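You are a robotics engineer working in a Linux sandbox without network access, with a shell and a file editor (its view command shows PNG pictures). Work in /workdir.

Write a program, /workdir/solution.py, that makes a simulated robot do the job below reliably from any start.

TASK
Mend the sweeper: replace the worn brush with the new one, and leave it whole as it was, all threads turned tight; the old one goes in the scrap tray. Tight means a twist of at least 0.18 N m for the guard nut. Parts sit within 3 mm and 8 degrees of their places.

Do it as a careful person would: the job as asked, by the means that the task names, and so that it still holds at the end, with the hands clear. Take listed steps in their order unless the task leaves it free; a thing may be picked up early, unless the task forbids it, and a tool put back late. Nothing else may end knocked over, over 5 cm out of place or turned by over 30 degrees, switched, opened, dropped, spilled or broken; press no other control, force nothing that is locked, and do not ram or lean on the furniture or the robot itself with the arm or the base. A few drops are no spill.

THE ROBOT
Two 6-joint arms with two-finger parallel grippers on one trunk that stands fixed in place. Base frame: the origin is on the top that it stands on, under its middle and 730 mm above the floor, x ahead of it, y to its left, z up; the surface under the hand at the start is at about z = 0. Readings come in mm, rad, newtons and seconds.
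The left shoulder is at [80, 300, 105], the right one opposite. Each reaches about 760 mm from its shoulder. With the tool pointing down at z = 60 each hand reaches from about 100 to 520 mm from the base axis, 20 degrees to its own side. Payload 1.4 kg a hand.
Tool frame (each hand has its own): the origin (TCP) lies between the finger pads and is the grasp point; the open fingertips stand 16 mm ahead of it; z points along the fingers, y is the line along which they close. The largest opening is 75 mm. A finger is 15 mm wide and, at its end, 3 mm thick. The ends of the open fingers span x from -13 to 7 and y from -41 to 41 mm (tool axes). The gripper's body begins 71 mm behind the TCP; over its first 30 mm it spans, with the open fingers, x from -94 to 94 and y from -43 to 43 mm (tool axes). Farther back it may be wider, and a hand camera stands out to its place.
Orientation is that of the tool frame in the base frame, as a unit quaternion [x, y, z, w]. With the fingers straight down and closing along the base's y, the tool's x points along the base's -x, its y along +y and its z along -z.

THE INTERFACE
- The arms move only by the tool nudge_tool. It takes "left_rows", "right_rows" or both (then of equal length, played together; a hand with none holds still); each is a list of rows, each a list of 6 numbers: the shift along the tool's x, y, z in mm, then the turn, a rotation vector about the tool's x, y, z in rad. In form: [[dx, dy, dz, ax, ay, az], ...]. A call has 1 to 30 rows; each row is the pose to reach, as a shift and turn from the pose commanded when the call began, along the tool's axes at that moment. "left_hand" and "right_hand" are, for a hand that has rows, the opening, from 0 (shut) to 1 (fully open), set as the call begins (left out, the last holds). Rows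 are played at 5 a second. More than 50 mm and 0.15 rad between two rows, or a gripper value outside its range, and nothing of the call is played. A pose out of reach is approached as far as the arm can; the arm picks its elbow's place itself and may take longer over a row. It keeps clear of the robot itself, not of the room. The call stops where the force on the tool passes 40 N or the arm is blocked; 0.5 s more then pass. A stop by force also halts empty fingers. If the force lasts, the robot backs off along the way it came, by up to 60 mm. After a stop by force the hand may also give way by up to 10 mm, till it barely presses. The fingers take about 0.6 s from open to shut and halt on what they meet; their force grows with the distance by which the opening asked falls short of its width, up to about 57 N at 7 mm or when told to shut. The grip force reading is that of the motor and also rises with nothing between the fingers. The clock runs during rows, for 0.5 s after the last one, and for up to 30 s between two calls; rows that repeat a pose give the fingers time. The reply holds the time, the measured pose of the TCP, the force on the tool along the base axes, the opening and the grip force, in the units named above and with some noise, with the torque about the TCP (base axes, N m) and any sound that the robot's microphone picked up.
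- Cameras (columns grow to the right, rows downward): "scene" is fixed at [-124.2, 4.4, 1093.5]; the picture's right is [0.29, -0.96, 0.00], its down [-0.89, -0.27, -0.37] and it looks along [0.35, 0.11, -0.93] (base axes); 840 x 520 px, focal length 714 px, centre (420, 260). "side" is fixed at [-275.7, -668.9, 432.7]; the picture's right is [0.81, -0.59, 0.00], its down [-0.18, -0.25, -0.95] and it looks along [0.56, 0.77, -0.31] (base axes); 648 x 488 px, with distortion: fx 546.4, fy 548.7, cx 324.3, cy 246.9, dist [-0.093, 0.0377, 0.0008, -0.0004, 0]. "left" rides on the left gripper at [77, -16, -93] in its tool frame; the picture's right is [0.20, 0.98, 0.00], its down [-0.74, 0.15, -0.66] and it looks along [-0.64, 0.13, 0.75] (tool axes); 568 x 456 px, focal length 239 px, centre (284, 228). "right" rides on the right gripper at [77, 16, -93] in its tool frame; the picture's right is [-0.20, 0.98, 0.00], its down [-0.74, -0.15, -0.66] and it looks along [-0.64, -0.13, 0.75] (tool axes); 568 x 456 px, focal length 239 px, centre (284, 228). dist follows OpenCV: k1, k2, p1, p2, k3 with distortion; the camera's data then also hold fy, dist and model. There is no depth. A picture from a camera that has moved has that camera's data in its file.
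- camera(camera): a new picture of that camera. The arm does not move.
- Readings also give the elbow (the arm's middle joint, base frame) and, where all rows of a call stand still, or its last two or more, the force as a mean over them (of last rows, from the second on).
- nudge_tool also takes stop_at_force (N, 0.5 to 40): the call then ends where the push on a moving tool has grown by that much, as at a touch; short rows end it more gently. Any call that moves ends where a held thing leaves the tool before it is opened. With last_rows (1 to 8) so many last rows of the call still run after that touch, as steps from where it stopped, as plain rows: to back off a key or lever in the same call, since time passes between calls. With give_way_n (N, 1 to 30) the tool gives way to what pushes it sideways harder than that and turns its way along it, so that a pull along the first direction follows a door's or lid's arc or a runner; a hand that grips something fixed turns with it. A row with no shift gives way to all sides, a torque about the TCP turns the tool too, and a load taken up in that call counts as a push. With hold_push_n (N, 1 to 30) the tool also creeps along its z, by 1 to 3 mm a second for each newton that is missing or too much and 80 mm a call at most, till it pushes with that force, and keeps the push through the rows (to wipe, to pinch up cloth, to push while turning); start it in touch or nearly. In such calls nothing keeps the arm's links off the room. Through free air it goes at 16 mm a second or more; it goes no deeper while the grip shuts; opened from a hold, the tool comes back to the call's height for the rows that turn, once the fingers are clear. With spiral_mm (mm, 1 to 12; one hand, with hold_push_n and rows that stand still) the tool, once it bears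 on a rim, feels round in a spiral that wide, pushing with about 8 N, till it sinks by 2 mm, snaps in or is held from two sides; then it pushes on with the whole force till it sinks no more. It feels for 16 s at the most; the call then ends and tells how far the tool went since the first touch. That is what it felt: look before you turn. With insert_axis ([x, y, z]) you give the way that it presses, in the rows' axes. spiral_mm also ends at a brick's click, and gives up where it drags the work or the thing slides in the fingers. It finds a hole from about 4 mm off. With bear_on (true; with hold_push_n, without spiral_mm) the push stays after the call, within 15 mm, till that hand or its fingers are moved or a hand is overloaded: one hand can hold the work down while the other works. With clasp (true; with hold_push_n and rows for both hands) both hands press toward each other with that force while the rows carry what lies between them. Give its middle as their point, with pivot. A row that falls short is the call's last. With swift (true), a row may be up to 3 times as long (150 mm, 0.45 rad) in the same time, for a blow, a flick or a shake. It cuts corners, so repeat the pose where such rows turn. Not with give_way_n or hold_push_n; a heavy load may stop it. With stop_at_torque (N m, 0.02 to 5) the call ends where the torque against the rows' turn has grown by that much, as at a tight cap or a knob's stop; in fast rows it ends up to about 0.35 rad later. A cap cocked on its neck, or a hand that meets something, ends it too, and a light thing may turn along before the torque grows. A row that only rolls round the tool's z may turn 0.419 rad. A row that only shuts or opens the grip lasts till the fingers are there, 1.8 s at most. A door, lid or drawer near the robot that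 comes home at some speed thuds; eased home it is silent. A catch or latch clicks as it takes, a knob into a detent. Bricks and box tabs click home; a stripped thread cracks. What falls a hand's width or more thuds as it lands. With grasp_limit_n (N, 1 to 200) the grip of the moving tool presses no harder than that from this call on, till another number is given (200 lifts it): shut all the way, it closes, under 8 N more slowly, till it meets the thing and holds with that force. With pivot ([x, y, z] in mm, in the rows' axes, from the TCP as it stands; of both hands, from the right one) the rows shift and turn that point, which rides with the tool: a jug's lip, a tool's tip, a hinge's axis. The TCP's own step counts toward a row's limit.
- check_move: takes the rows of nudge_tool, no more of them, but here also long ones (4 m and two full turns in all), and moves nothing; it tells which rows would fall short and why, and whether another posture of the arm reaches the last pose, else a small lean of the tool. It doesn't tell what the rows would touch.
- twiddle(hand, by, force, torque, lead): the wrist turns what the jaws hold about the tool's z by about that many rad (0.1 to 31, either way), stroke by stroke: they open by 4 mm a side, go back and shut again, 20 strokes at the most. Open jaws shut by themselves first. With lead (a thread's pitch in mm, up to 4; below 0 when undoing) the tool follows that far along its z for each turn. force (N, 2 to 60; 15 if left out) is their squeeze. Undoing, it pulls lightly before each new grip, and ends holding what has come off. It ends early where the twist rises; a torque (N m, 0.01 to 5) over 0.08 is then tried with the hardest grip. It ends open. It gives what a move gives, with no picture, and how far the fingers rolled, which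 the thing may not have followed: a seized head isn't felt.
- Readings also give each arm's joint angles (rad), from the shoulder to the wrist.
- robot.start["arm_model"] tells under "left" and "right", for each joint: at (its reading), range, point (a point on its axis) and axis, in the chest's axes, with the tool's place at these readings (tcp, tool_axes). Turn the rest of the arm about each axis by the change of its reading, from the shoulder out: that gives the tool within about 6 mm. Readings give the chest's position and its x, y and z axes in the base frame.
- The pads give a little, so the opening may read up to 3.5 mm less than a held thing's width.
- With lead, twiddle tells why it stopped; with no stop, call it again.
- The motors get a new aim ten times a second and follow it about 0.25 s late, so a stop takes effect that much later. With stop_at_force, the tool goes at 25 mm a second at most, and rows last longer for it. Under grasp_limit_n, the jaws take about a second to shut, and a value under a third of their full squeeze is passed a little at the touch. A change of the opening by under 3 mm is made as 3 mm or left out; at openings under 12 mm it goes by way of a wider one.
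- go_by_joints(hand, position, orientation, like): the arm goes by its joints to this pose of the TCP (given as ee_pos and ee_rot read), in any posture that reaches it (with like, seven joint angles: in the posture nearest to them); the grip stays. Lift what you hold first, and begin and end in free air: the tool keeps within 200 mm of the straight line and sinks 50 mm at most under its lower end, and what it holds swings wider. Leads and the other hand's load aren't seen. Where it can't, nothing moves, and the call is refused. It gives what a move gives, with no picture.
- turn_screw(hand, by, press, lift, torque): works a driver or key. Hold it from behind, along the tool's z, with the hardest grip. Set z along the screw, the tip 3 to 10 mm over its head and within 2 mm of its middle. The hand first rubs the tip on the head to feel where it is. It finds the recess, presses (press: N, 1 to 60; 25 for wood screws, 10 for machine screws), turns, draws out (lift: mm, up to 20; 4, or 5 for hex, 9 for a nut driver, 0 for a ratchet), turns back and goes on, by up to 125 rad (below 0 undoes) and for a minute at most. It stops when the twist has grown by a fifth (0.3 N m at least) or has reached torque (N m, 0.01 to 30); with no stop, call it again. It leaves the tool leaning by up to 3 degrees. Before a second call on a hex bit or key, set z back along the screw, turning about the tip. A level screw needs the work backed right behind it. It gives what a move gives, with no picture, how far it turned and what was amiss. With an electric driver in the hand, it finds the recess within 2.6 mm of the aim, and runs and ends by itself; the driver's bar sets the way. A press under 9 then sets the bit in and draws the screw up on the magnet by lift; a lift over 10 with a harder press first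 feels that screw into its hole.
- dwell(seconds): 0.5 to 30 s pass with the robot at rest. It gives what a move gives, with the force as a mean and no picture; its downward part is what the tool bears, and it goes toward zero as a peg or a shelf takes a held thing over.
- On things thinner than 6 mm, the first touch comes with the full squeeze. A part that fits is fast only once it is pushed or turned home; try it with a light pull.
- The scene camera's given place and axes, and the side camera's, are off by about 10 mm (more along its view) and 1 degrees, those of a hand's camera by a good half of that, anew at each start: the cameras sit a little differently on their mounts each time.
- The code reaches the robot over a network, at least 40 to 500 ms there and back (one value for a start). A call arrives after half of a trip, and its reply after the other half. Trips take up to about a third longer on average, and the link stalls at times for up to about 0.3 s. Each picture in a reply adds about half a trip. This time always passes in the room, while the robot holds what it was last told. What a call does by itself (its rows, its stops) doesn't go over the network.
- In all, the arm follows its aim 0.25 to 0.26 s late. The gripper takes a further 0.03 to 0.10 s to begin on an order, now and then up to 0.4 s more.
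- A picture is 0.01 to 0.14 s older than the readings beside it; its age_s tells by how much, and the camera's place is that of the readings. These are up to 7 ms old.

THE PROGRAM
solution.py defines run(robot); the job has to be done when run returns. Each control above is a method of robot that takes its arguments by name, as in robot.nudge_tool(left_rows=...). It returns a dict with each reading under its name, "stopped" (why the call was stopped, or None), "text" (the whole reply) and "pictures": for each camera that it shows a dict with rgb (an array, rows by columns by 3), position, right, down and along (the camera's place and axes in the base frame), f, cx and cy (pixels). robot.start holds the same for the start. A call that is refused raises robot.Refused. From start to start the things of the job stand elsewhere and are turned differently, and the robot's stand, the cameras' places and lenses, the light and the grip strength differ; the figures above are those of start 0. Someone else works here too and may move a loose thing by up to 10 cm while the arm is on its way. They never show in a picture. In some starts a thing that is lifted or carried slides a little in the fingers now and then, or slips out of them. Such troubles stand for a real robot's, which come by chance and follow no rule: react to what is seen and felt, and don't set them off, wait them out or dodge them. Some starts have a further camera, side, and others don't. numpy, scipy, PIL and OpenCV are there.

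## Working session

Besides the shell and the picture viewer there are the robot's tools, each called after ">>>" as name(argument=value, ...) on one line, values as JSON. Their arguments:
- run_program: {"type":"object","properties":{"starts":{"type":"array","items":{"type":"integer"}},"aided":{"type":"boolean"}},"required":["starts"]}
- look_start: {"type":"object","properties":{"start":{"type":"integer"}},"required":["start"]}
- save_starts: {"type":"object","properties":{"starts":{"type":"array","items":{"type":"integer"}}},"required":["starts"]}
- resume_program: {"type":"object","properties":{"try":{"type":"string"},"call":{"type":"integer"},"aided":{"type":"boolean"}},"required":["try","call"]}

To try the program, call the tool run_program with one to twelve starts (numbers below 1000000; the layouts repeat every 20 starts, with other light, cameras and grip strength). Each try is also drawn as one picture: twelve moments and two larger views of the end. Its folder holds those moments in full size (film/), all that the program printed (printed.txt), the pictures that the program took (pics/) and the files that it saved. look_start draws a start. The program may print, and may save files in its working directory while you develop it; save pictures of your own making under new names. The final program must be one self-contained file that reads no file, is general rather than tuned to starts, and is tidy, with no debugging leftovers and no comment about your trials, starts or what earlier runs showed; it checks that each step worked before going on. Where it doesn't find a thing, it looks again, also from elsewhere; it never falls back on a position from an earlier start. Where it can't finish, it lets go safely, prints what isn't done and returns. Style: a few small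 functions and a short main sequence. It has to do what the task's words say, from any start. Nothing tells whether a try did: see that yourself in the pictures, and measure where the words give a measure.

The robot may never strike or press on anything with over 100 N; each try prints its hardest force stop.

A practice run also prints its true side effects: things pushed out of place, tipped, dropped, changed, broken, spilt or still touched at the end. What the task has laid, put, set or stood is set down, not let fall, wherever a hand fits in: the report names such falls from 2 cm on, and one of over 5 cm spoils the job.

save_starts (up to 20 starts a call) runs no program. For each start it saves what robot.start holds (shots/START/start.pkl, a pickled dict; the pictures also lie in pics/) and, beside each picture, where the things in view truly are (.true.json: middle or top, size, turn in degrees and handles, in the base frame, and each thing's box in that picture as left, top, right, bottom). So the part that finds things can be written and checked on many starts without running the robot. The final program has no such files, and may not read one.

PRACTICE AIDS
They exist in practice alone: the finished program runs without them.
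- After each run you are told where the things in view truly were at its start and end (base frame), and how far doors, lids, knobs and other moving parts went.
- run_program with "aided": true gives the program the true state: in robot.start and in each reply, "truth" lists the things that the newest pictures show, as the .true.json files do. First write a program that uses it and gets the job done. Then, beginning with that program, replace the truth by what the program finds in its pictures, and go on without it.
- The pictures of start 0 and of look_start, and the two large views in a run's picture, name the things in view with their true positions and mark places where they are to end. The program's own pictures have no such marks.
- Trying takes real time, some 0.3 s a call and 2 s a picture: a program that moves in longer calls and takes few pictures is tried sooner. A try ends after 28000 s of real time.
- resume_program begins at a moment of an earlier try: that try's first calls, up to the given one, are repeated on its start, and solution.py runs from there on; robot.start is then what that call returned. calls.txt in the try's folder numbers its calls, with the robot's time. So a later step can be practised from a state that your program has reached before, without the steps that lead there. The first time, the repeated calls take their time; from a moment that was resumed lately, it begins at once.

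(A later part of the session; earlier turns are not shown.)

>>> run_program(starts=[86,80,81,82,83,84,88,92,93,95,97,99], aided=true)

```text
start 86: the program ran to its end; ended at 1365 s after 646 calls; force stops 0; side effects: none; picture: runs/014_start86/film.png
truly, at the start (base frame, mm): brush middle [358.0, -401.0, 25.0], turned -120.0 degrees; brush guard middle [400.0, -110.0, 77.0], turned -90.0 degrees; guard nut middle [400.0, -13.0, 87.0], turned -90.0 degrees; guard nut middle [400.0, -207.0, 87.0], turned -90.0 degrees; worn brush middle [400.0, -110.0, 67.0], turned -90.0 degrees; scrap tray top [310.0, 210.0, 4.0], turned -90.0 degrees; right drive wheel middle [368.0, -252.0, 67.0], turned to -0.0 degrees (shut 0.0, open 360.0); scrap tray middle [310.0, 210.0, 15.0], turned -90.0 degrees; brush holder middle [358.0, -401.0, 13.0], turned -30.0 degrees; service leaflet middle [592.0, 256.0, 133.0], turned -89.0 degrees; upturned sweeper middle [400.0, -110.0, 49.0], turned -90.0 degrees; left drive wheel middle [368.0, 32.0, 67.0], turned to -0.0 degrees (shut 0.0, open 360.0)
truly, at the end (base frame, mm): brush middle [400.0, -111.0, 66.0], turned -90.0 degrees; brush guard middle [400.0, -111.0, 76.0], turned -90.0 degrees; guard nut middle [400.0, -14.0, 87.0], turned -84.0 degrees; guard nut middle [401.0, -208.0, 87.0], turned -115.0 degrees; worn brush middle [312.0, 210.0, 21.0], turned -90.0 degrees; scrap tray top [310.0, 210.0, 4.0], turned -90.0 degrees; scrap tray middle [310.0, 210.0, 15.0], turned -90.0 degrees; right drive wheel middle [369.0, -253.0, 67.0], turned to -0.0 degrees (shut 0.0, open 360.0); brush holder middle [358.0, -401.0, 13.0], turned -29.0 degrees; left drive wheel middle [368.0, 31.0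, 67.0], turned to -0.0 degrees (shut 0.0, open 360.0); upturned sweeper middle [400.0, -111.0, 49.0], turned -90.0 degrees; service leaflet middle [592.0, 256.0, 133.0], turned -89.0 degrees
truly, parts that move: right drive wheel turns from 0 (shut) to 360 (open) degrees: -0 at the start, -0 to -0 on the way, -0 at the end; left drive wheel turns from 0 (shut) to 360 (open) degrees: -0 at the start, -0 to -0 on the way, -0 at the end
Trouble: the left nut slipped out (forced at [278. -35. 102.])
Trouble: the left nut slipped out (forced at [275. -33.  98.])
Trouble: the guard slipped out (forced at [ 344. -105.   96.])
Trouble: the new brush slipped out (forced at [ 388. -389.   67.])
Trouble: the guard slipped out (forced at [344. -98. 112.])
Trouble: the right nut slipped out (forced at [ 285. -161.  119.])
Trouble: the left nut was dropped on purpose at [6. 4. 0.]
Trouble: the left nut wasn't where it had been
Trouble: the left nut wasn't where it had been
The sweeper is mended.

start 80: the program ran to its end; ended at 1449 s after 618 calls; force stops 0; side effects: none; picture: runs/014_start80/film.png
truly, at the start (base frame, mm): brush middle [294.0, -236.0, 25.0], turned -102.0 degrees; brush guard middle [300.0, 90.0, 77.0], turned -90.0 degrees; guard nut middle [300.0, 187.0, 87.0], turned -90.0 degrees; guard nut middle [300.0, -7.0, 87.0], turned -90.0 degrees; worn brush middle [300.0, 90.0, 67.0], turned -90.0 degrees; scrap tray top [210.0, 410.0, 4.0], turned -90.0 degrees; left drive wheel middle [268.0, 232.0, 67.0], turned to -0.0 degrees (shut 0.0, open 360.0); brush holder middle [293.0, -236.0, 13.0], turned -12.0 degrees; service leaflet middle [502.0, 459.0, 133.0], turned -86.0 degrees; upturned sweeper middle [300.0, 90.0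, 49.0], turned -90.0 degrees; scrap tray middle [210.0, 410.0, 15.0], turned -90.0 degrees; right drive wheel middle [268.0, -52.0, 67.0], turned to -0.0 degrees (shut 0.0, open 360.0); desk lamp middle [520.0, -699.0, 258.0], turned -30.0 degrees
truly, at the end (base frame, mm): brush middle [299.0, 90.0, 66.0], turned -90.0 degrees; brush guard middle [298.0, 89.0, 76.0], turned -90.0 degrees; guard nut middle [299.0, 187.0, 87.0], turned -170.0 degrees; guard nut middle [299.0, -7.0, 87.0], turned -127.0 degrees; worn brush middle [213.0, 414.0, 21.0], turned 90.0 degrees; scrap tray top [210.0, 410.0, 4.0], turned -90.0 degrees; left drive wheel middle [266.0, 232.0, 67.0], turned to -0.0 degrees (shut 0.0, open 360.0); scrap tray middle [210.0, 410.0, 15.0], turned -90.0 degrees; brush holder middle [285.0, -234.0, 13.0], turned -14.0 degrees; upturned sweeper middle [299.0, 90.0, 49.0], turned -90.0 degrees; right drive wheel middle [267.0, -52.0, 67.0], turned to -0.0 degrees (shut 0.0, open 360.0); service leaflet middle [549.0, 480.0, 133.0], turned -86.0 degrees; cube bin middle [210.0, -720.0, 93.0], turned -90.0 degrees
truly, parts that move: left drive wheel turns from 0 (shut) to 360 (open) degrees: -0 at the start, -0 to -0 on the way, -0 at the end; right drive wheel turns from 0 (shut) to 360 (open) degrees: -0 at the start, -0 to -0 on the way, -0 at the end
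Trouble: the left nut slipped out (forced at [258. 165. 123.])
Trouble: the left nut slipped out (forced at [243. 157. 127.])
Trouble: the left nut wasn't where it had been
Trouble: the worn brush slipped out (forced at [300.  97. 141.])
Trouble: the new brush slipped out
Trouble: the right nut was dropped on purpose at [-3.  7.  0.]
Trouble: the right nut slipped out (forced at [174.  19. 121.])
Trouble: the right nut wasn't where it had been
Trouble: the right nut wasn't where it had been
Trouble: the left nut was dropped on purpose at [-3. -5.  0.]
The sweeper is mended.

start 81: the program ran to its end; ended at 1457 s after 640 calls; force stops 0; side effects: none; picture: runs/014_start81/film.png
truly, at the start (base frame, mm): brush middle [382.0, -344.0, 25.0], turned -96.0 degrees; brush guard middle [400.0, -60.0, 77.0], turned -90.0 degrees; guard nut middle [400.0, 37.0, 87.0], turned -90.0 degrees; guard nut middle [400.0, -157.0, 87.0], turned -90.0 degrees; worn brush middle [400.0, -60.0, 67.0], turned -90.0 degrees; scrap tray top [310.0, 260.0, 4.0], turned -90.0 degrees; right drive wheel middle [368.0, -202.0, 67.0], turned to -0.0 degrees (shut 0.0, open 360.0); brush holder middle [382.0, -344.0, 13.0], turned -6.0 degrees; scrap tray middle [310.0, 260.0, 15.0], turned -90.0 degrees; service leaflet middle [590.0, 309.0, 133.0], turned -91.0 degrees; left drive wheel middle [368.0, 82.0, 67.0], turned to -0.0 degrees (shut 0.0, open 360.0); upturned sweeper middle [400.0, -60.0, 49.0], turned -90.0 degrees
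truly, at the end (base frame, mm): brush middle [398.0, -57.0, 66.0], turned -89.0 degrees; brush guard middle [398.0, -58.0, 77.0], turned -89.0 degrees; guard nut middle [398.0, 39.0, 87.0], turned 2.0 degrees; guard nut middle [400.0, -155.0, 87.0], turned -111.0 degrees; worn brush middle [312.0, 260.0, 21.0], turned -91.0 degrees; scrap tray top [310.0, 260.0, 4.0], turned -90.0 degrees; scrap tray middle [310.0, 260.0, 15.0], turned -90.0 degrees; brush holder middle [382.0, -344.0, 13.0], turned -6.0 degrees; right drive wheel middle [368.0, -200.0, 67.0], turned to -0.0 degrees (shut 0.0, open 360.0); left drive wheel middle [365.0, 84.0, 67.0], turned to -0.0 degrees (shut 0.0, open 360.0); upturned sweeper middle [399.0, -58.0, 49.0], turned -89.0 degrees; service leaflet middle [590.0, 309.0, 133.0], turned -91.0 degrees
truly, parts that move: right drive wheel turns from 0 (shut) to 360 (open) degrees: -0 at the start, -0 to -0 on the way, -0 at the end; left drive wheel turns from 0 (shut) to 360 (open) degrees: -0 at the start, -0 to -0 on the way, -0 at the end
Trouble: the left nut wasn't between the fingers
Trouble: the left nut wasn't between the fingers
Trouble: the guard slipped out (forced at [372. -51. 120.])
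Trouble: the guard slipped out (forced at [371. -51. 121.])
Trouble: the new brush slipped out (forced at [ 378. -337.   44.])
Trouble: the right nut slipped out (forced at [ 271. -109.  105.])
Trouble: the right nut slipped out (forced at [ 304. -114.  125.])
Trouble: the left nut was dropped on purpose at [-32. -48.   0.]
Trouble: the left nut slipped out (forced at [359.  -2. 114.])
Trouble: the left nut wasn't where it had been
Trouble: the left nut wasn't where it had been
The sweeper is mended.

start 82: the program ran to its end; ended at 1243 s after 567 calls; force stops 0; side effects: none; picture: runs/014_start82/film.png
truly, at the start (base frame, mm): brush middle [276.0, -305.0, 25.0], turned -109.0 degrees; brush guard middle [300.0, 40.0, 77.0], turned -90.0 degrees; guard nut middle [300.0, 137.0, 87.0], turned -90.0 degrees; guard nut middle [300.0, -57.0, 87.0], turned -90.0 degrees; worn brush middle [300.0, 40.0, 67.0], turned -90.0 degrees; scrap tray top [210.0, 360.0, 4.0], turned -90.0 degrees; brush holder middle [275.0, -305.0, 13.0], turned -19.0 degrees; service leaflet middle [527.0, 414.0, 133.0], turned -88.0 degrees; left drive wheel middle [268.0, 182.0, 67.0], turned to -0.0 degrees (shut 0.0, open 360.0); scrap tray middle [210.0, 360.0, 15.0], turned -90.0 degrees; right drive wheel middle [268.0, -102.0, 67.0], turned to -0.0 degrees (shut 0.0, open 360.0); upturned sweeper middle [300.0, 40.0, 49.0], turned -90.0 degrees; desk lamp middle [520.0, -749.0, 258.0], turned -30.0 degrees
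truly, at the end (base frame, mm): brush middle [300.0, 40.0, 66.0], turned -89.0 degrees; brush guard middle [300.0, 39.0, 77.0], turned -90.0 degrees; guard nut middle [300.0, 137.0, 87.0], turned -101.0 degrees; guard nut middle [301.0, -57.0, 87.0], turned -157.0 degrees; worn brush middle [209.0, 360.0, 21.0], turned 90.0 degrees; scrap tray top [210.0, 360.0, 4.0], turned -90.0 degrees; scrap tray middle [210.0, 360.0, 15.0], turned -90.0 degrees; brush holder middle [277.0, -306.0, 13.0], turned -19.0 degrees; left drive wheel middle [268.0, 182.0, 67.0], turned to 0.0 degrees (shut 0.0, open 360.0); right drive wheel middle [269.0, -102.0, 67.0], turned to 0.0 degrees (shut 0.0, open 360.0); service leaflet middle [527.0, 414.0, 133.0], turned -88.0 degrees; upturned sweeper middle [300.0, 40.0, 49.0], turned -90.0 degrees
truly, parts that move: left drive wheel turns from 0 (shut) to 360 (open) degrees: -0 at the start, -0 to -0 on the way, 0 at the end; right drive wheel turns from 0 (shut) to 360 (open) degrees: -0 at the start, -0 to -0 on the way, 0 at the end
Trouble: the worn brush slipped out (forced at [321.  80. 147.])
Trouble: the right nut slipped out (forced at [191. -43. 112.])
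Trouble: the right nut was dropped on purpose at [-10.   4.   0.]
Trouble: the left nut was dropped on purpose at [  3. -10.   0.]
The sweeper is mended.

start 83: the program ran to its end; ended at 1324 s after 570 calls; force stops 0; side effects: none; picture: runs/014_start83/film.png
truly, at the start (base frame, mm): brush middle [309.0, -282.0, 25.0], turned -72.0 degrees; brush guard middle [400.0, 40.0, 77.0], turned -90.0 degrees; guard nut middle [400.0, 137.0, 87.0], turned -90.0 degrees; guard nut middle [400.0, -57.0, 87.0], turned -90.0 degrees; worn brush middle [400.0, 40.0, 67.0], turned -90.0 degrees; scrap tray top [310.0, 360.0, 4.0], turned -90.0 degrees; left drive wheel middle [368.0, 182.0, 67.0], turned to -0.0 degrees (shut 0.0, open 360.0); brush holder middle [308.0, -282.0, 13.0], turned 18.0 degrees; scrap tray middle [310.0, 360.0, 15.0], turned -90.0 degrees; right drive wheel middle [368.0, -102.0, 67.0], turned to -0.0 degrees (shut 0.0, open 360.0); service leaflet middle [616.0, 410.0, 133.0], turned -89.0 degrees; upturned sweeper middle [400.0, 40.0, 49.0], turned -90.0 degrees
truly, at the end (base frame, mm): brush middle [400.0, 40.0, 66.0], turned -89.0 degrees; brush guard middle [399.0, 39.0, 77.0], turned -90.0 degrees; guard nut middle [399.0, 137.0, 87.0], turned -51.0 degrees; guard nut middle [401.0, -57.0, 87.0], turned -66.0 degrees; worn brush middle [302.0, 362.0, 21.0], turned -90.0 degrees; scrap tray top [310.0, 360.0, 4.0], turned -90.0 degrees; scrap tray middle [310.0, 360.0, 15.0], turned -90.0 degrees; brush holder middle [307.0, -283.0, 13.0], turned 18.0 degrees; left drive wheel middle [367.0, 181.0, 67.0], turned to -0.0 degrees (shut 0.0, open 360.0); right drive wheel middle [369.0, -103.0, 67.0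], turned to -0.0 degrees (shut 0.0, open 360.0); upturned sweeper middle [400.0, 40.0, 49.0], turned -90.0 degrees; service leaflet middle [616.0, 410.0, 133.0], turned -89.0 degrees
truly, parts that move: left drive wheel turns from 0 (shut) to 360 (open) degrees: -0 at the start, -0 to -0 on the way, -0 at the end; right drive wheel turns from 0 (shut) to 360 (open) degrees: -0 at the start, -0 to -0 on the way, -0 at the end
Trouble: the left nut slipped out (forced at [283. 115. 123.])
Trouble: the new brush slipped out (forced at [ 320. -281.  100.])
Trouble: the right nut was dropped on purpose at [9. 2. 0.]
Trouble: the right nut slipped out (forced at [270. -17. 118.])
Trouble: the left nut was dropped on purpose at [-1. -7.  0.]
The sweeper is mended.

start 84: the program ran to its end; ended at 1354 s after 601 calls; force stops 0; side effects: none; picture: runs/014_start84/film.png
truly, at the start (base frame, mm): brush middle [257.0, -288.0, 25.0], turned -80.0 degrees; brush guard middle [400.0, -10.0, 77.0], turned -90.0 degrees; guard nut middle [400.0, 87.0, 87.0], turned -90.0 degrees; guard nut middle [400.0, -107.0, 87.0], turned -90.0 degrees; worn brush middle [400.0, -10.0, 67.0], turned -90.0 degrees; scrap tray top [310.0, 310.0, 4.0], turned -90.0 degrees; scrap tray middle [310.0, 310.0, 15.0], turned -90.0 degrees; right drive wheel middle [368.0, -152.0, 67.0], turned to -0.0 degrees (shut 0.0, open 360.0); left drive wheel middle [368.0, 132.0, 67.0], turned to -0.0 degrees (shut 0.0, open 360.0); brush holder middle [256.0, -288.0, 13.0], turned 10.0 degrees; service leaflet middle [624.0, 357.0, 133.0], turned -91.0 degrees; upturned sweeper middle [400.0, -10.0, 49.0], turned -90.0 degrees
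truly, at the end (base frame, mm): brush middle [399.0, -11.0, 66.0], turned -90.0 degrees; brush guard middle [398.0, -12.0, 77.0], turned -90.0 degrees; guard nut middle [399.0, 85.0, 87.0], turned -127.0 degrees; guard nut middle [398.0, -109.0, 87.0], turned -59.0 degrees; worn brush middle [312.0, 312.0, 21.0], turned -90.0 degrees; scrap tray top [310.0, 310.0, 4.0], turned -90.0 degrees; brush holder middle [255.0, -289.0, 13.0], turned 10.0 degrees; scrap tray middle [310.0, 310.0, 15.0], turned -90.0 degrees; right drive wheel middle [366.0, -154.0, 67.0], turned to -0.0 degrees (shut 0.0, open 360.0); left drive wheel middle [368.0, 130.0, 67.0], turned to -0.0 degrees (shut 0.0, open 360.0); upturned sweeper middle [399.0, -12.0, 49.0], turned -90.0 degrees; service leaflet middle [624.0, 357.0, 133.0], turned -91.0 degrees
truly, parts that move: right drive wheel turns from 0 (shut) to 360 (open) degrees: -0 at the start, -0 to -0 on the way, -0 at the end; left drive wheel turns from 0 (shut) to 360 (open) degrees: -0 at the start, -0 to -0 on the way, -0 at the end
Trouble: the right nut slipped out (forced at [314. -97. 123.])
Trouble: the right nut was dropped on purpose at [-6. -2.  0.]
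Trouble: the right nut slipped out (forced at [272. -84. 114.])
Trouble: the left nut was dropped on purpose at [-7.  1.  0.]
The sweeper is mended.

start 88: the program ran to its end; ended at 1289 s after 554 calls; force stops 0; side effects: none; picture: runs/014_start88/film.png
truly, at the start (base frame, mm): brush middle [231.0, -351.0, 25.0], turned -89.0 degrees; brush guard middle [350.0, -10.0, 77.0], turned -90.0 degrees; guard nut middle [350.0, 87.0, 87.0], turned -90.0 degrees; guard nut middle [350.0, -107.0, 87.0], turned -90.0 degrees; worn brush middle [350.0, -10.0, 67.0], turned -90.0 degrees; service leaflet middle [521.0, 356.0, 133.0], turned -87.0 degrees; right drive wheel middle [318.0, -152.0, 67.0], turned to -0.0 degrees (shut 0.0, open 360.0); scrap tray middle [260.0, 310.0, 15.0], turned -90.0 degrees; left drive wheel middle [318.0, 132.0, 67.0], turned to -0.0 degrees (shut 0.0, open 360.0); brush holder middle [230.0, -351.0, 13.0], turned 1.0 degrees; upturned sweeper middle [350.0, -10.0, 49.0], turned -90.0 degrees
truly, at the end (base frame, mm): brush middle [349.0, -10.0, 66.0], turned -90.0 degrees; brush guard middle [348.0, -11.0, 76.0], turned -90.0 degrees; guard nut middle [349.0, 87.0, 87.0], turned -107.0 degrees; guard nut middle [349.0, -107.0, 87.0], turned -132.0 degrees; worn brush middle [261.0, 312.0, 21.0], turned -90.0 degrees; scrap tray top [260.0, 310.0, 4.0], turned -90.0 degrees; brush holder middle [231.0, -351.0, 13.0], turned 1.0 degrees; scrap tray middle [260.0, 310.0, 15.0], turned -90.0 degrees; right drive wheel middle [317.0, -152.0, 67.0], turned to -0.0 degrees (shut 0.0, open 360.0); left drive wheel middle [317.0, 132.0, 67.0], turned to -0.0 degrees (shut 0.0, open 360.0); service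 leaflet middle [521.0, 356.0, 133.0], turned -87.0 degrees; upturned sweeper middle [349.0, -10.0, 49.0], turned -90.0 degrees
truly, parts that move: right drive wheel turns from 0 (shut) to 360 (open) degrees: -0 at the start, -0 to -0 on the way, -0 at the end; left drive wheel turns from 0 (shut) to 360 (open) degrees: -0 at the start, -0 to -0 on the way, -0 at the end
Trouble: the guard slipped out (forced at [287. -17. 117.])
Trouble: the worn brush slipped out (forced at [367.  44. 148.])
Trouble: the guard slipped out (forced at [318. -17. 123.])
Trouble: the right nut slipped out (forced at [223. -78. 119.])
Trouble: the right nut slipped out (forced at [223. -79. 111.])
Trouble: the left nut slipped out (forced at [221.  55. 119.])
The sweeper is mended.

start 92: the program ran to its end; ended at 196 s after 74 calls; force stops 0; side effects: none; picture: runs/014_start92/film.png
truly, at the start (base frame, mm): brush middle [230.0, -356.0, 25.0], turned -69.0 degrees; brush guard middle [350.0, -10.0, 77.0], turned -90.0 degrees; guard nut middle [350.0, 87.0, 87.0], turned -90.0 degrees; guard nut middle [350.0, -107.0, 87.0], turned -90.0 degrees; worn brush middle [350.0, -10.0, 67.0], turned -90.0 degrees; scrap tray top [260.0, 310.0, 4.0], turned -90.0 degrees; right drive wheel middle [318.0, -152.0, 67.0], turned to -0.0 degrees (shut 0.0, open 360.0); scrap tray middle [260.0, 310.0, 15.0], turned -90.0 degrees; service leaflet middle [572.0, 356.0, 133.0], turned -89.0 degrees; left drive wheel middle [318.0, 132.0, 67.0], turned to -0.0 degrees (shut 0.0, open 360.0); brush holder middle [230.0, -356.0, 13.0], turned 21.0 degrees; upturned sweeper middle [350.0, -10.0, 49.0], turned -90.0 degrees
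truly, at the end (base frame, mm): brush middle [230.0, -356.0, 25.0], turned -69.0 degrees; brush guard middle [349.0, -10.0, 77.0], turned -90.0 degrees; guard nut middle [314.0, 77.0, 84.0], turned -35.0 degrees; guard nut middle [350.0, -107.0, 87.0], turned -90.0 degrees; worn brush middle [349.0, -10.0, 66.0], turned -90.0 degrees; scrap tray top [260.0, 310.0, 4.0], turned -90.0 degrees; brush holder middle [230.0, -356.0, 13.0], turned 21.0 degrees; scrap tray middle [260.0, 310.0, 15.0], turned -90.0 degrees; right drive wheel middle [318.0, -152.0, 67.0], turned to -0.0 degrees (shut 0.0, open 360.0); left drive wheel middle [317.0, 132.0, 67.0], turned to -0.0 degrees (shut 0.0, open 360.0); service leaflet middle [572.0, 356.0, 133.0], turned -89.0 degrees; upturned sweeper middle [349.0, -10.0, 49.0], turned -90.0 degrees
truly, parts that move: right drive wheel turns from 0 (shut) to 360 (open) degrees: -0 at the start, -0 to -0 on the way, -0 at the end; left drive wheel turns from 0 (shut) to 360 (open) degrees: -0 at the start, -0 to -0 on the way, -0 at the end
Trouble: the left nut slipped out (forced at [302.  69. 120.])
Trouble: the left nut wasn't where it had been
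Trouble: the left arm came to the end of its reach
Trouble: the left arm came to the end of its reach
Trouble: the left arm came to the end of its reach
Trouble: the left arm came to the end of its reach
Trouble: the left arm came to the end of its reach
Trouble: the left arm came to the end of its reach
Trouble: the left arm came to the end of its reach
Trouble: the left arm came to the end of its reach
Trouble: the left arm came to the end of its reach
Trouble: the left arm came to the end of its reach
Not done: take off the left nut; take off the right nut; take off the guard; put the worn brush in the scrap tray; put in the new brush; put the guard back; screw the right nut tight; screw the left nut tight

start 93: the program ran to its end; ended at 1171 s after 545 calls; force stops 0; side effects: none; picture: runs/014_start93/film.png
truly, at the start (base frame, mm): brush middle [309.0, -250.0, 25.0], turned -89.0 degrees; brush guard middle [300.0, 90.0, 77.0], turned -90.0 degrees; guard nut middle [300.0, 187.0, 87.0], turned -90.0 degrees; guard nut middle [300.0, -7.0, 87.0], turned -90.0 degrees; worn brush middle [300.0, 90.0, 67.0], turned -90.0 degrees; scrap tray top [210.0, 410.0, 4.0], turned -90.0 degrees; left drive wheel middle [268.0, 232.0, 67.0], turned to -0.0 degrees (shut 0.0, open 360.0); brush holder middle [308.0, -250.0, 13.0], turned 1.0 degrees; service leaflet middle [529.0, 465.0, 133.0], turned -91.0 degrees; upturned sweeper middle [300.0, 90.0, 49.0], turned -90.0 degrees; scrap tray middle [210.0, 410.0, 15.0], turned -90.0 degrees; right drive wheel middle [268.0, -52.0, 67.0], turned to -0.0 degrees (shut 0.0, open 360.0); desk lamp middle [520.0, -699.0, 258.0], turned -30.0 degrees
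truly, at the end (base frame, mm): brush middle [300.0, 88.0, 66.0], turned -90.0 degrees; brush guard middle [298.0, 89.0, 77.0], turned -90.0 degrees; guard nut middle [235.0, 140.0, 78.0], turned -100.0 degrees; guard nut middle [299.0, -8.0, 87.0], turned -78.0 degrees; worn brush middle [209.0, 413.0, 21.0], turned 91.0 degrees; scrap tray top [210.0, 410.0, 4.0], turned -90.0 degrees; left drive wheel middle [268.0, 231.0, 67.0], turned to -0.0 degrees (shut 0.0, open 360.0); scrap tray middle [210.0, 410.0, 15.0], turned -90.0 degrees; brush holder middle [306.0, -250.0, 13.0], turned 2.0 degrees; upturned sweeper middle [299.0, 89.0, 49.0], turned -90.0 degrees; right drive wheel middle [267.0, -53.0, 67.0], turned to -0.0 degrees (shut 0.0, open 360.0); service leaflet middle [529.0, 465.0, 133.0], turned -91.0 degrees; cube bin middle [210.0, -720.0, 93.0], turned -90.0 degrees
truly, parts that move: left drive wheel turns from 0 (shut) to 360 (open) degrees: -0 at the start, -0 to -0 on the way, -0 at the end; right drive wheel turns from 0 (shut) to 360 (open) degrees: -0 at the start, -0 to -0 on the way, -0 at the end
Trouble: the left nut slipped out (forced at [176. 151. 121.])
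Trouble: the right nut slipped out (forced at [206.  15. 117.])
Trouble: the guard slipped out (forced at [238.  81. 116.])
Trouble: the right nut was dropped on purpose at [16. 31.  0.]
Trouble: the right nut didn't stay where it was put
Trouble: the right nut slipped out (forced at [244.   8. 123.])
Trouble: the left nut was dropped on purpose at [-32. -39.   0.]
Trouble: the left nut slipped out (forced at [193. 145. 123.])
Trouble: the left arm came to the end of its reach
Trouble: the left arm came to the end of its reach
Trouble: the left arm came to the end of its reach
Trouble: the left arm came to the end of its reach
Trouble: the left arm came to the end of its reach
Trouble: the left arm came to the end of its reach
Trouble: the left arm came to the end of its reach
Trouble: the left arm came to the end of its reach
Trouble: the left arm came to the end of its reach
Trouble: the left arm came to the end of its reach
Not done: screw the left nut tight

start 95: the program ran to its end; ended at 1358 s after 676 calls; force stops 0; side effects: none; picture: runs/014_start95/film.png
truly, at the start (base frame, mm): brush middle [333.0, -289.0, 25.0], turned -103.0 degrees; brush guard middle [400.0, 40.0, 77.0], turned -90.0 degrees; guard nut middle [400.0, 137.0, 87.0], turned -90.0 degrees; guard nut middle [400.0, -57.0, 87.0], turned -90.0 degrees; worn brush middle [400.0, 40.0, 67.0], turned -90.0 degrees; scrap tray top [310.0, 360.0, 4.0], turned -90.0 degrees; left drive wheel middle [368.0, 182.0, 67.0], turned to -0.0 degrees (shut 0.0, open 360.0); brush holder middle [332.0, -289.0, 13.0], turned -13.0 degrees; scrap tray middle [310.0, 360.0, 15.0], turned -90.0 degrees; right drive wheel middle [368.0, -102.0, 67.0], turned to -0.0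 degrees (shut 0.0, open 360.0); service leaflet middle [585.0, 413.0, 133.0], turned -89.0 degrees; upturned sweeper middle [400.0, 40.0, 49.0], turned -90.0 degrees
truly, at the end (base frame, mm): brush middle [753.0, -348.0, 16.0], turned -90.0 degrees; brush guard middle [334.0, 43.0, 77.0], turned -90.0 degrees; guard nut middle [273.0, 97.0, 78.0], turned -111.0 degrees; guard nut middle [274.0, -19.0, 78.0], turned -72.0 degrees; worn brush middle [313.0, 361.0, 21.0], turned -89.0 degrees; scrap tray top [310.0, 360.0, 4.0], turned -90.0 degrees; scrap tray middle [310.0, 360.0, 15.0], turned -90.0 degrees; brush holder middle [329.0, -288.0, 13.0], turned -13.0 degrees; left drive wheel middle [367.0, 181.0, 67.0], turned to -0.0 degrees (shut 0.0, open 360.0); right drive wheel middle [367.0, -103.0, 67.0], turned to -0.0 degrees (shut 0.0, open 360.0); upturned sweeper middle [399.0, 39.0, 49.0], turned -90.0 degrees; service leaflet middle [585.0, 413.0, 133.0], turned -89.0 degrees; cube bin middle [310.0, -770.0, 93.0], turned -90.0 degrees
truly, parts that move: left drive wheel turns from 0 (shut) to 360 (open) degrees: -0 at the start, -0 to -0 on the way, -0 at the end; right drive wheel turns from 0 (shut) to 360 (open) degrees: -0 at the start, -0 to -0 on the way, -0 at the end
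Trouble: the left nut slipped out (forced at [278. 108. 119.])
Trouble: the right nut slipped out (forced at [269. -21. 106.])
Trouble: the guard slipped out (forced at [337.  31. 104.])
Trouble: the worn brush slipped out (forced at [405.  43. 137.])
Trouble: the new brush slipped out (forced at [ 361. -247.  160.])
Trouble: the new brush wasn't found
Trouble: the new brush wasn't found
Trouble: the new brush wasn't found
Trouble: the new brush wasn't found
Trouble: the new brush wasn't found
Trouble: the new brush wasn't found
Trouble: the new brush wasn't found
Trouble: the new brush wasn't found
Trouble: the new brush wasn't found
Trouble: the new brush wasn't found
Trouble: the new brush wasn't found
Not done: put in the new brush; put the guard back; screw the right nut tight; screw the left nut tight

start 97: the program ran to its end; ended at 1418 s after 660 calls; force stops 0; side effects: none; picture: runs/014_start97/film.png
truly, at the start (base frame, mm): brush middle [237.0, -351.0, 25.0], turned -122.0 degrees; brush guard middle [400.0, -60.0, 77.0], turned -90.0 degrees; guard nut middle [400.0, 37.0, 87.0], turned -90.0 degrees; guard nut middle [400.0, -157.0, 87.0], turned -90.0 degrees; worn brush middle [400.0, -60.0, 67.0], turned -90.0 degrees; scrap tray top [310.0, 260.0, 4.0], turned -90.0 degrees; right drive wheel middle [368.0, -202.0, 67.0], turned to -0.0 degrees (shut 0.0, open 360.0); scrap tray middle [310.0, 260.0, 15.0], turned -90.0 degrees; brush holder middle [236.0, -351.0, 13.0], turned -32.0 degrees; service leaflet middle [609.0, 319.0, 133.0], turned -89.0 degrees; left drive wheel middle [368.0, 82.0, 67.0], turned to -0.0 degrees (shut 0.0, open 360.0); upturned sweeper middle [400.0, -60.0, 49.0], turned -90.0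 degrees
truly, at the end (base frame, mm): brush middle [698.0, -614.0, 17.0], turned -124.0 degrees; brush guard middle [335.0, -58.0, 77.0], turned -90.0 degrees; guard nut middle [273.0, -2.0, 78.0], turned -57.0 degrees; guard nut middle [272.0, -122.0, 78.0], turned -59.0 degrees; worn brush middle [310.0, 263.0, 21.0], turned -91.0 degrees; scrap tray top [310.0, 260.0, 4.0], turned -90.0 degrees; brush holder middle [241.0, -354.0, 13.0], turned -31.0 degrees; scrap tray middle [310.0, 260.0, 15.0], turned -90.0 degrees; right drive wheel middle [367.0, -203.0, 67.0], turned to 0.0 degrees (shut 0.0, open 360.0); left drive wheel middle [367.0, 81.0, 67.0], turned to 0.0 degrees (shut 0.0, open 360.0); upturned sweeper middle [399.0, -61.0, 49.0], turned -90.0 degrees; service leaflet middle [609.0, 319.0, 133.0], turned -89.0 degrees
truly, parts that move: right drive wheel turns from 0 (shut) to 360 (open) degrees: -0 at the start, -0 to -0 on the way, 0 at the end; left drive wheel turns from 0 (shut) to 360 (open) degrees: -0 at the start, -0 to -0 on the way, 0 at the end
Trouble: the left nut slipped out (forced at [312.  11. 119.])
Trouble: the guard slipped out (forced at [405. -68. 120.])
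Trouble: the worn brush slipped out (forced at [405. -55. 125.])
Trouble: the new brush slipped out (forced at [ 263. -344.  153.])
Trouble: the new brush wasn't found
Trouble: the new brush wasn't found
Trouble: the new brush wasn't found
Trouble: the new brush wasn't found
Trouble: the new brush wasn't found
Trouble: the new brush wasn't found
Trouble: the new brush wasn't found
Trouble: the new brush wasn't found
Trouble: the new brush wasn't found
Trouble: the new brush wasn't found
Trouble: the new brush wasn't found
Not done: put in the new brush; put the guard back; screw the right nut tight; screw the left nut tight

start 99: the program ran to its end; ended at 1532 s after 655 calls; force stops 0; side effects: none; picture: runs/014_start99/film.png
truly, at the start (base frame, mm): brush middle [229.0, -389.0, 25.0], turned -55.0 degrees; brush guard middle [400.0, -60.0, 77.0], turned -90.0 degrees; guard nut middle [400.0, 37.0, 87.0], turned -90.0 degrees; guard nut middle [400.0, -157.0, 87.0], turned -90.0 degrees; worn brush middle [400.0, -60.0, 67.0], turned -90.0 degrees; scrap tray top [310.0, 260.0, 4.0], turned -90.0 degrees; right drive wheel middle [368.0, -202.0, 67.0], turned to -0.0 degrees (shut 0.0, open 360.0); scrap tray middle [310.0, 260.0, 15.0], turned -90.0 degrees; service leaflet middle [612.0, 307.0, 133.0], turned -94.0 degrees; left drive wheel middle [368.0, 82.0, 67.0], turned to -0.0 degrees (shut 0.0, open 360.0); brush holder middle [228.0, -389.0, 13.0], turned 35.0 degrees; upturned sweeper middle [400.0, -60.0, 49.0], turned -90.0 degrees
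truly, at the end (base frame, mm): brush middle [399.0, -60.0, 66.0], turned -90.0 degrees; brush guard middle [399.0, -60.0, 76.0], turned -90.0 degrees; guard nut middle [399.0, 37.0, 87.0], turned -98.0 degrees; guard nut middle [400.0, -157.0, 87.0], turned -11.0 degrees; worn brush middle [312.0, 260.0, 21.0], turned -90.0 degrees; scrap tray top [310.0, 260.0, 4.0], turned -90.0 degrees; brush holder middle [228.0, -389.0, 13.0], turned 35.0 degrees; scrap tray middle [310.0, 260.0, 15.0], turned -90.0 degrees; right drive wheel middle [368.0, -202.0, 67.0], turned to -0.0 degrees (shut 0.0, open 360.0); left drive wheel middle [367.0, 82.0, 67.0], turned to -0.0 degrees (shut 0.0, open 360.0); upturned sweeper middle [400.0, -60.0, 49.0], turned -90.0 degrees; service leaflet middle [612.0, 307.0, 133.0], turned -94.0 degrees
truly, parts that move: right drive wheel turns from 0 (shut) to 360 (open) degrees: -0 at the start, -0 to -0 on the way, -0 at the end; left drive wheel turns from 0 (shut) to 360 (open) degrees: -0 at the start, -0 to -0 on the way, -0 at the end
Trouble: the right nut slipped out (forced at [ 394. -155.  119.])
Trouble: the right nut slipped out (forced at [ 278. -127.  105.])
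Trouble: the worn brush slipped out (forced at [409. -51.  97.])
Trouble: the worn brush needs another grip
Trouble: the new brush slipped out (forced at [ 239. -390.  143.])
Trouble: the guard slipped out (forced at [ 399. -148.  106.])
Trouble: the right nut was dropped on purpose at [32. 25.  0.]
Trouble: the right nut didn't stay where it was put
Trouble: the left nut slipped out (forced at [276.   2. 121.])
Trouble: the left nut slipped out (forced at [310.   9. 124.])
The sweeper is mended.
```

```bash
cd /workdir; C(){ sed -E 's/(left|right) joints allow.*//' | cut -c1-420; }; grep -m2 -B5 'came to the end' runs/014_start92/dbg.txt | C; echo =====; grep -m2 -B5 'came to the end' runs/014_start93/dbg.txt | C; echo =====; grep -m2 -B14 "between the fingers" runs/014_start81/dbg.txt | C
```

```text
  refit left nut False 17 0.24 [ 0.8  7.7 -2.4] [ 0.6 -0.1 -0. ] at [-52.6 156.4  75.6] [ 0.6 -0.1 -0.1]
  locate left nut [-309.5   47.2    4.3] [ 23.7 -26.9   1.7]
TROUBLE 63 the left nut wasn't where it had been
grip left nut [(np.float64(1.04), 'l', '[-0.  -5.5 12.9] [-119.3  119.3   15.7]')]
  [64] {'left_hand': 0.59, 'left_rows': '14x[-74.02, -245.64, 55.93, 0.1, -0.01, 0.41]'} t=180.0 p=[63.3, 36.7, 126.0] F=[1.5, -0.7, 0.2] M=[-0.03, 0.01, -0.01] w=44.5 g=0.1 left hand out of reach, approached as far as the arm can: row 14 (row 14: the arm would meet the robot's body; short by 20.0 mm and 0.035 rad) 
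TROUBLE 64 the left arm came to the end of its reach
grip left nut [(np.float64(1.04), 'l', '[-0.  -5.5 12.9] [-119.3  119.3   15.7]')]
  [65] {'left_hand': 0.59, 'left_rows': '1x[-5.69, -17.85, 1.42, 0.0, -0.0, 0.03]'} t=181.2 p=[63.1, 36.8, 126.0] F=[-0.4, -0.1, 0.3] M=[0.02, 0.0, -0.01] w=44.5 g=0.1 left hand out of reach, approached as far as the arm can: row 1 (row 1: the arm would meet the robot's body; short by 19.0 mm and 0.035 rad) 
TROUBLE 65 the left arm came to the end of its reach
=====
  refit left nut True 43 0.61 [-2.4 -1.   0.8] [24.2  0.4  0.1] at [ -77.7 -143.7   78.8] [24.2  0.7  1.2]
  refit left nut False 14 0.2 [-0.1  0.9  0.1] [-0.4  0.4 -0. ] at [ -6.  112.2  78.1] [-0.4  0.4  1.1]
  locate left nut [-287.1 -109.3    7.2] [34.8 -1.3  0.6]
grip left nut [(np.float64(1.06), 'l', '[-0.  -5.5 12.9] [-119.3  119.3   15.7]')]
  [535] {'left_hand': 0.59, 'left_rows': '13x[-56.08, -239.84, 59.96, 0.2, -0.02, 0.73]'} t=1150.7 p=[51.7, 3.7, 132.0] F=[-0.4, -2.1, 0.4] M=[0.01, -0.02, 0.02] w=43.8 g=0.1 left hand out of reach, approached as far as the arm can: row 13 (row 13: the arm would meet the robot's body; short by 14.0 mm and 0.035 rad) 
TROUBLE 535 the left arm came to the end of its reach
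grip left nut [(np.float64(1.06), 'l', '[-0.  -5.5 12.9] [-119.3  119.3   15.7]')]
  [536] {'left_hand': 0.59, 'left_rows': '3x[-15.53, -40.41, 11.04, 0.03, -0.02, 0.1]'} t=1152.5 p=[40.6, 0.5, 130.1] F=[0.3, 0.7, -1.4] M=[-0.02, 0.02, -0.03] w=43.8 g=0.0 left hand out of reach, approached as far as the arm can: row 2 (row 2: the arm would meet the robot's body; short by 16.0 mm and 0.035 rad) 
TROUBLE 536 the left arm came to the end of its reach
=====
  [31] {'swift': True, 'left_hand': 0.23, 'left_rows': '14x[-10.12, -2.36, 1.89, -0.81, -0.02, -2.2]'} t=76.2 p=[399.9, 41.4, 109.1] F=[-0.4, 0.3, 1.6] M=[0.01, 0.1, -0.01] w=24.0 g=54.7 
  [32] {'swift': True, 'left_hand': 0.59, 'left_rows': '14x[-7.77, 5.7, 4.24, 0.81, 0.02, 2.2]'} t=80.0 p=[403.3, 51.1, 107.2] F=[0.1, 0.0, -0.1] M=[0.0, 0.02, -0.01] w=44.0 g=0.0 
  [33] {'swift': True, 'left_hand': 0.23, 'left_rows': '14x[-10.12, -2.36, 1.89, -0.81, -0.02, -2.2]'} t=83.7 p=[399.7, 41.6, 108.9] F=[0.1, 0.5, -0.3] M=[0.02, 0.04, 0.02] w=24.5 g=54.5 
  TRUE [('guard nut', [399.0, 37.0, 90.0], 117.0, 0)]
  [34] {'swift': True, 'left_hand': 0.59, 'left_rows': '14x[-7.77, 5.7, 4.24, 0.81, 0.02, 2.2]'} t=87.5 p=[405.2, 51.0, 107.8] F=[1.3, -1.0, 1.2] M=[0.04, 0.03, -0.02] w=43.5 g=0.1 
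  [35] {'swift': True, 'left_hand': 0.23, 'left_rows': '14x[-10.12, -2.36, 1.89, -0.81, -0.02, -2.2]'} t=91.3 p=[399.8, 41.6, 109.7] F=[-2.0, 0.4, 0.0] M=[-0.06, -0.16, 0.0] w=24.0 g=54.0 
  [36] {'swift': True, 'left_hand': 0.59, 'left_rows': '14x[-7.77, 5.7, 4.24, 0.81, 0.02, 2.2]'} t=95.1 p=[404.6, 51.6, 107.8] F=[-0.1, 0.4, -0.8] M=[0.01, 0.03, 0.01] w=44.0 g=0.1 
  [37] {'swift': True, 'left_hand': 0.23, 'left_rows': '14x[-10.12, -2.36, 1.89, -0.81, -0.02, -2.2]'} t=98.8 p=[398.0, 40.3, 110.0] F=[-0.5, 0.0, 0.6] M=[-0.02, 0.04, -0.02] w=24.0 g=54.2 
  [38] {'swift': True, 'left_hand': 0.59, 'left_rows': '14x[-7.77, 5.7, 4.24, 0.81, 0.02, 2.2]'} t=102.6 p=[404.6, 51.8, 108.8] F=[-1.5, -0.2, 0.4] M=[0.05, -0.03, 0.01] w=44.0 g=0.0 
  [39] {'swift': True, 'left_hand': 0.23, 'left_rows': '14x[-10.12, -2.36, 1.89, -0.81, -0.02, -2.2]'} t=106.4 p=[399.3, 41.5, 110.6] F=[-0.8, 0.6, 0.2] M=[-0.01, -0.02, 0.0] w=24.8 g=54.7 
  [40] {'swift': True, 'left_hand': 0.59, 'left_rows': '14x[-7.77, 5.7, 4.24, 0.81, 0.02, 2.2]'} t=110.1 p=[404.5, 51.2, 108.7] F=[-0.4, 0.6, -0.3] M=[0.03, -0.04, -0.02] w=43.8 g=0.0 
  [41] {'swift': True, 'left_hand': 0.23, 'left_rows': '14x[-10.12, -2.36, 1.89, -0.81, -0.02, -2.2]'} t=113.9 p=[399.5, 41.6, 110.4] F=[-0.9, 1.0, 0.0] M=[0.1, 0.13, -0.08] w=24.0 g=54.5 
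  [42] {'swift': True, 'left_hand': 0.59, 'left_rows': '14x[-7.77, 5.7, 4.24, 0.81, 0.02, 2.2]'} t=117.7 p=[404.6, 51.9, 109.8] F=[-1.4, 1.8, -1.5] M=[0.01, -0.01, -0.01] w=44.0 g=0.0 
  [43] {'swift': True, 'left_hand': 0.23, 'left_rows': '14x[-10.12, -2.36, 1.89, -0.81, -0.02, -2.2]'} t=121.9 p=[397.7, 47.1, 114.8] F=[-3.1, 2.3, 1.3] M=[-0.02, 0.02, -0.01] w=17.0 g=0.0 
TROUBLE 43 the left nut wasn't between the fingers
--
  [62] {'swift': True, 'left_hand': 0.23, 'left_rows': '14x[-10.75, -2.19, 1.94, -1.0, -0.03, -2.12]'} t=172.8 p=[398.0, 41.2, 110.9] F=[-0.3, 0.4, -0.2] M=[0.49, 0.18, -0.03] w=24.0 g=54.1 
  [63] {'left_rows': '4x[-3.1, 0.3, -6.28, 0.0, 0.0, -0.0]'} t=174.4 p=[398.2, 41.0, 111.4] F=[-1.6, 0.8, -1.9] M=[-0.02, -0.03, 0.01] w=24.0 g=54.3 
pull 5.2 0.5 [-1.6  0.8 -1.9]
  [64] {'swift': True, 'left_hand': 0.59, 'left_rows': '14x[-3.92, 5.83, 12.26, 1.0, 0.03, 2.12]'} t=177.9 p=[403.0, 52.4, 108.6] F=[-0.8, 0.2, 0.0] M=[0.01, 0.04, 0.01] w=44.0 g=0.1 
  [65] {'swift': True, 'left_hand': 0.23, 'left_rows': '14x[-10.75, -2.19, 1.94, -1.0, -0.03, -2.12]'} t=181.8 p=[399.0, 41.9, 112.0] F=[-1.4, 2.2, -0.2] M=[0.02, -0.01, -0.06] w=24.8 g=54.4 
  [66] {'left_rows': '4x[-3.1, 0.3, -6.28, 0.0, 0.0, -0.0]'} t=183.4 p=[398.8, 41.4, 112.5] F=[-1.4, 1.1, -2.8] M=[-0.05, -0.02, -0.05] w=24.8 g=54.6 
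  TRUE [('guard nut', [398.0, 37.0, 93.0], 92.0, 0)]
pull 5.6 0.5 [-1.4  1.1 -2.8]
  [67] {'swift': True, 'left_hand': 0.59, 'left_rows': '14x[-3.92, 5.83, 12.26, 1.0, 0.03, 2.12]'} t=187.1 p=[402.8, 53.2, 108.7] F=[1.0, -0.7, 0.5] M=[0.0, 0.02, 0.04] w=43.8 g=0.0 
  [68] {'swift': True, 'left_hand': 0.23, 'left_rows': '14x[-10.75, -2.19, 1.94, -1.0, -0.03, -2.12]'} t=190.9 p=[398.0, 41.5, 111.9] F=[-0.6, -0.9, 2.1] M=[0.13, -0.08, -0.02] w=24.0 g=54.7 
  [69] {'left_rows': '4x[-3.1, 0.3, -6.28, 0.0, 0.0, -0.0]'} t=192.4 p=[398.0, 41.2, 112.1] F=[-1.4, 1.2, -2.2] M=[-0.03, -0.06, -0.01] w=24.0 g=54.6 
pull 6.0 0.2 [-1.4  1.2 -2.2]
  [70] {'swift': True, 'left_hand': 0.59, 'left_rows': '14x[-3.92, 5.83, 12.26, 1.0, 0.03, 2.12]'} t=196.0 p=[402.4, 53.1, 110.1] F=[-1.8, 1.2, -0.2] M=[0.02, 0.01, -0.01] w=44.0 g=0.1 
  [71] {'swift': True, 'left_hand': 0.23, 'left_rows': '14x[-10.75, -2.19, 1.94, -1.0, -0.03, -2.12]'} t=199.8 p=[386.9, 59.5, 115.7] F=[-2.5, 3.9, 0.9] M=[0.01, 0.01, 0.03] w=16.8 g=0.1 
TROUBLE 71 the left nut wasn't between the fingers
```

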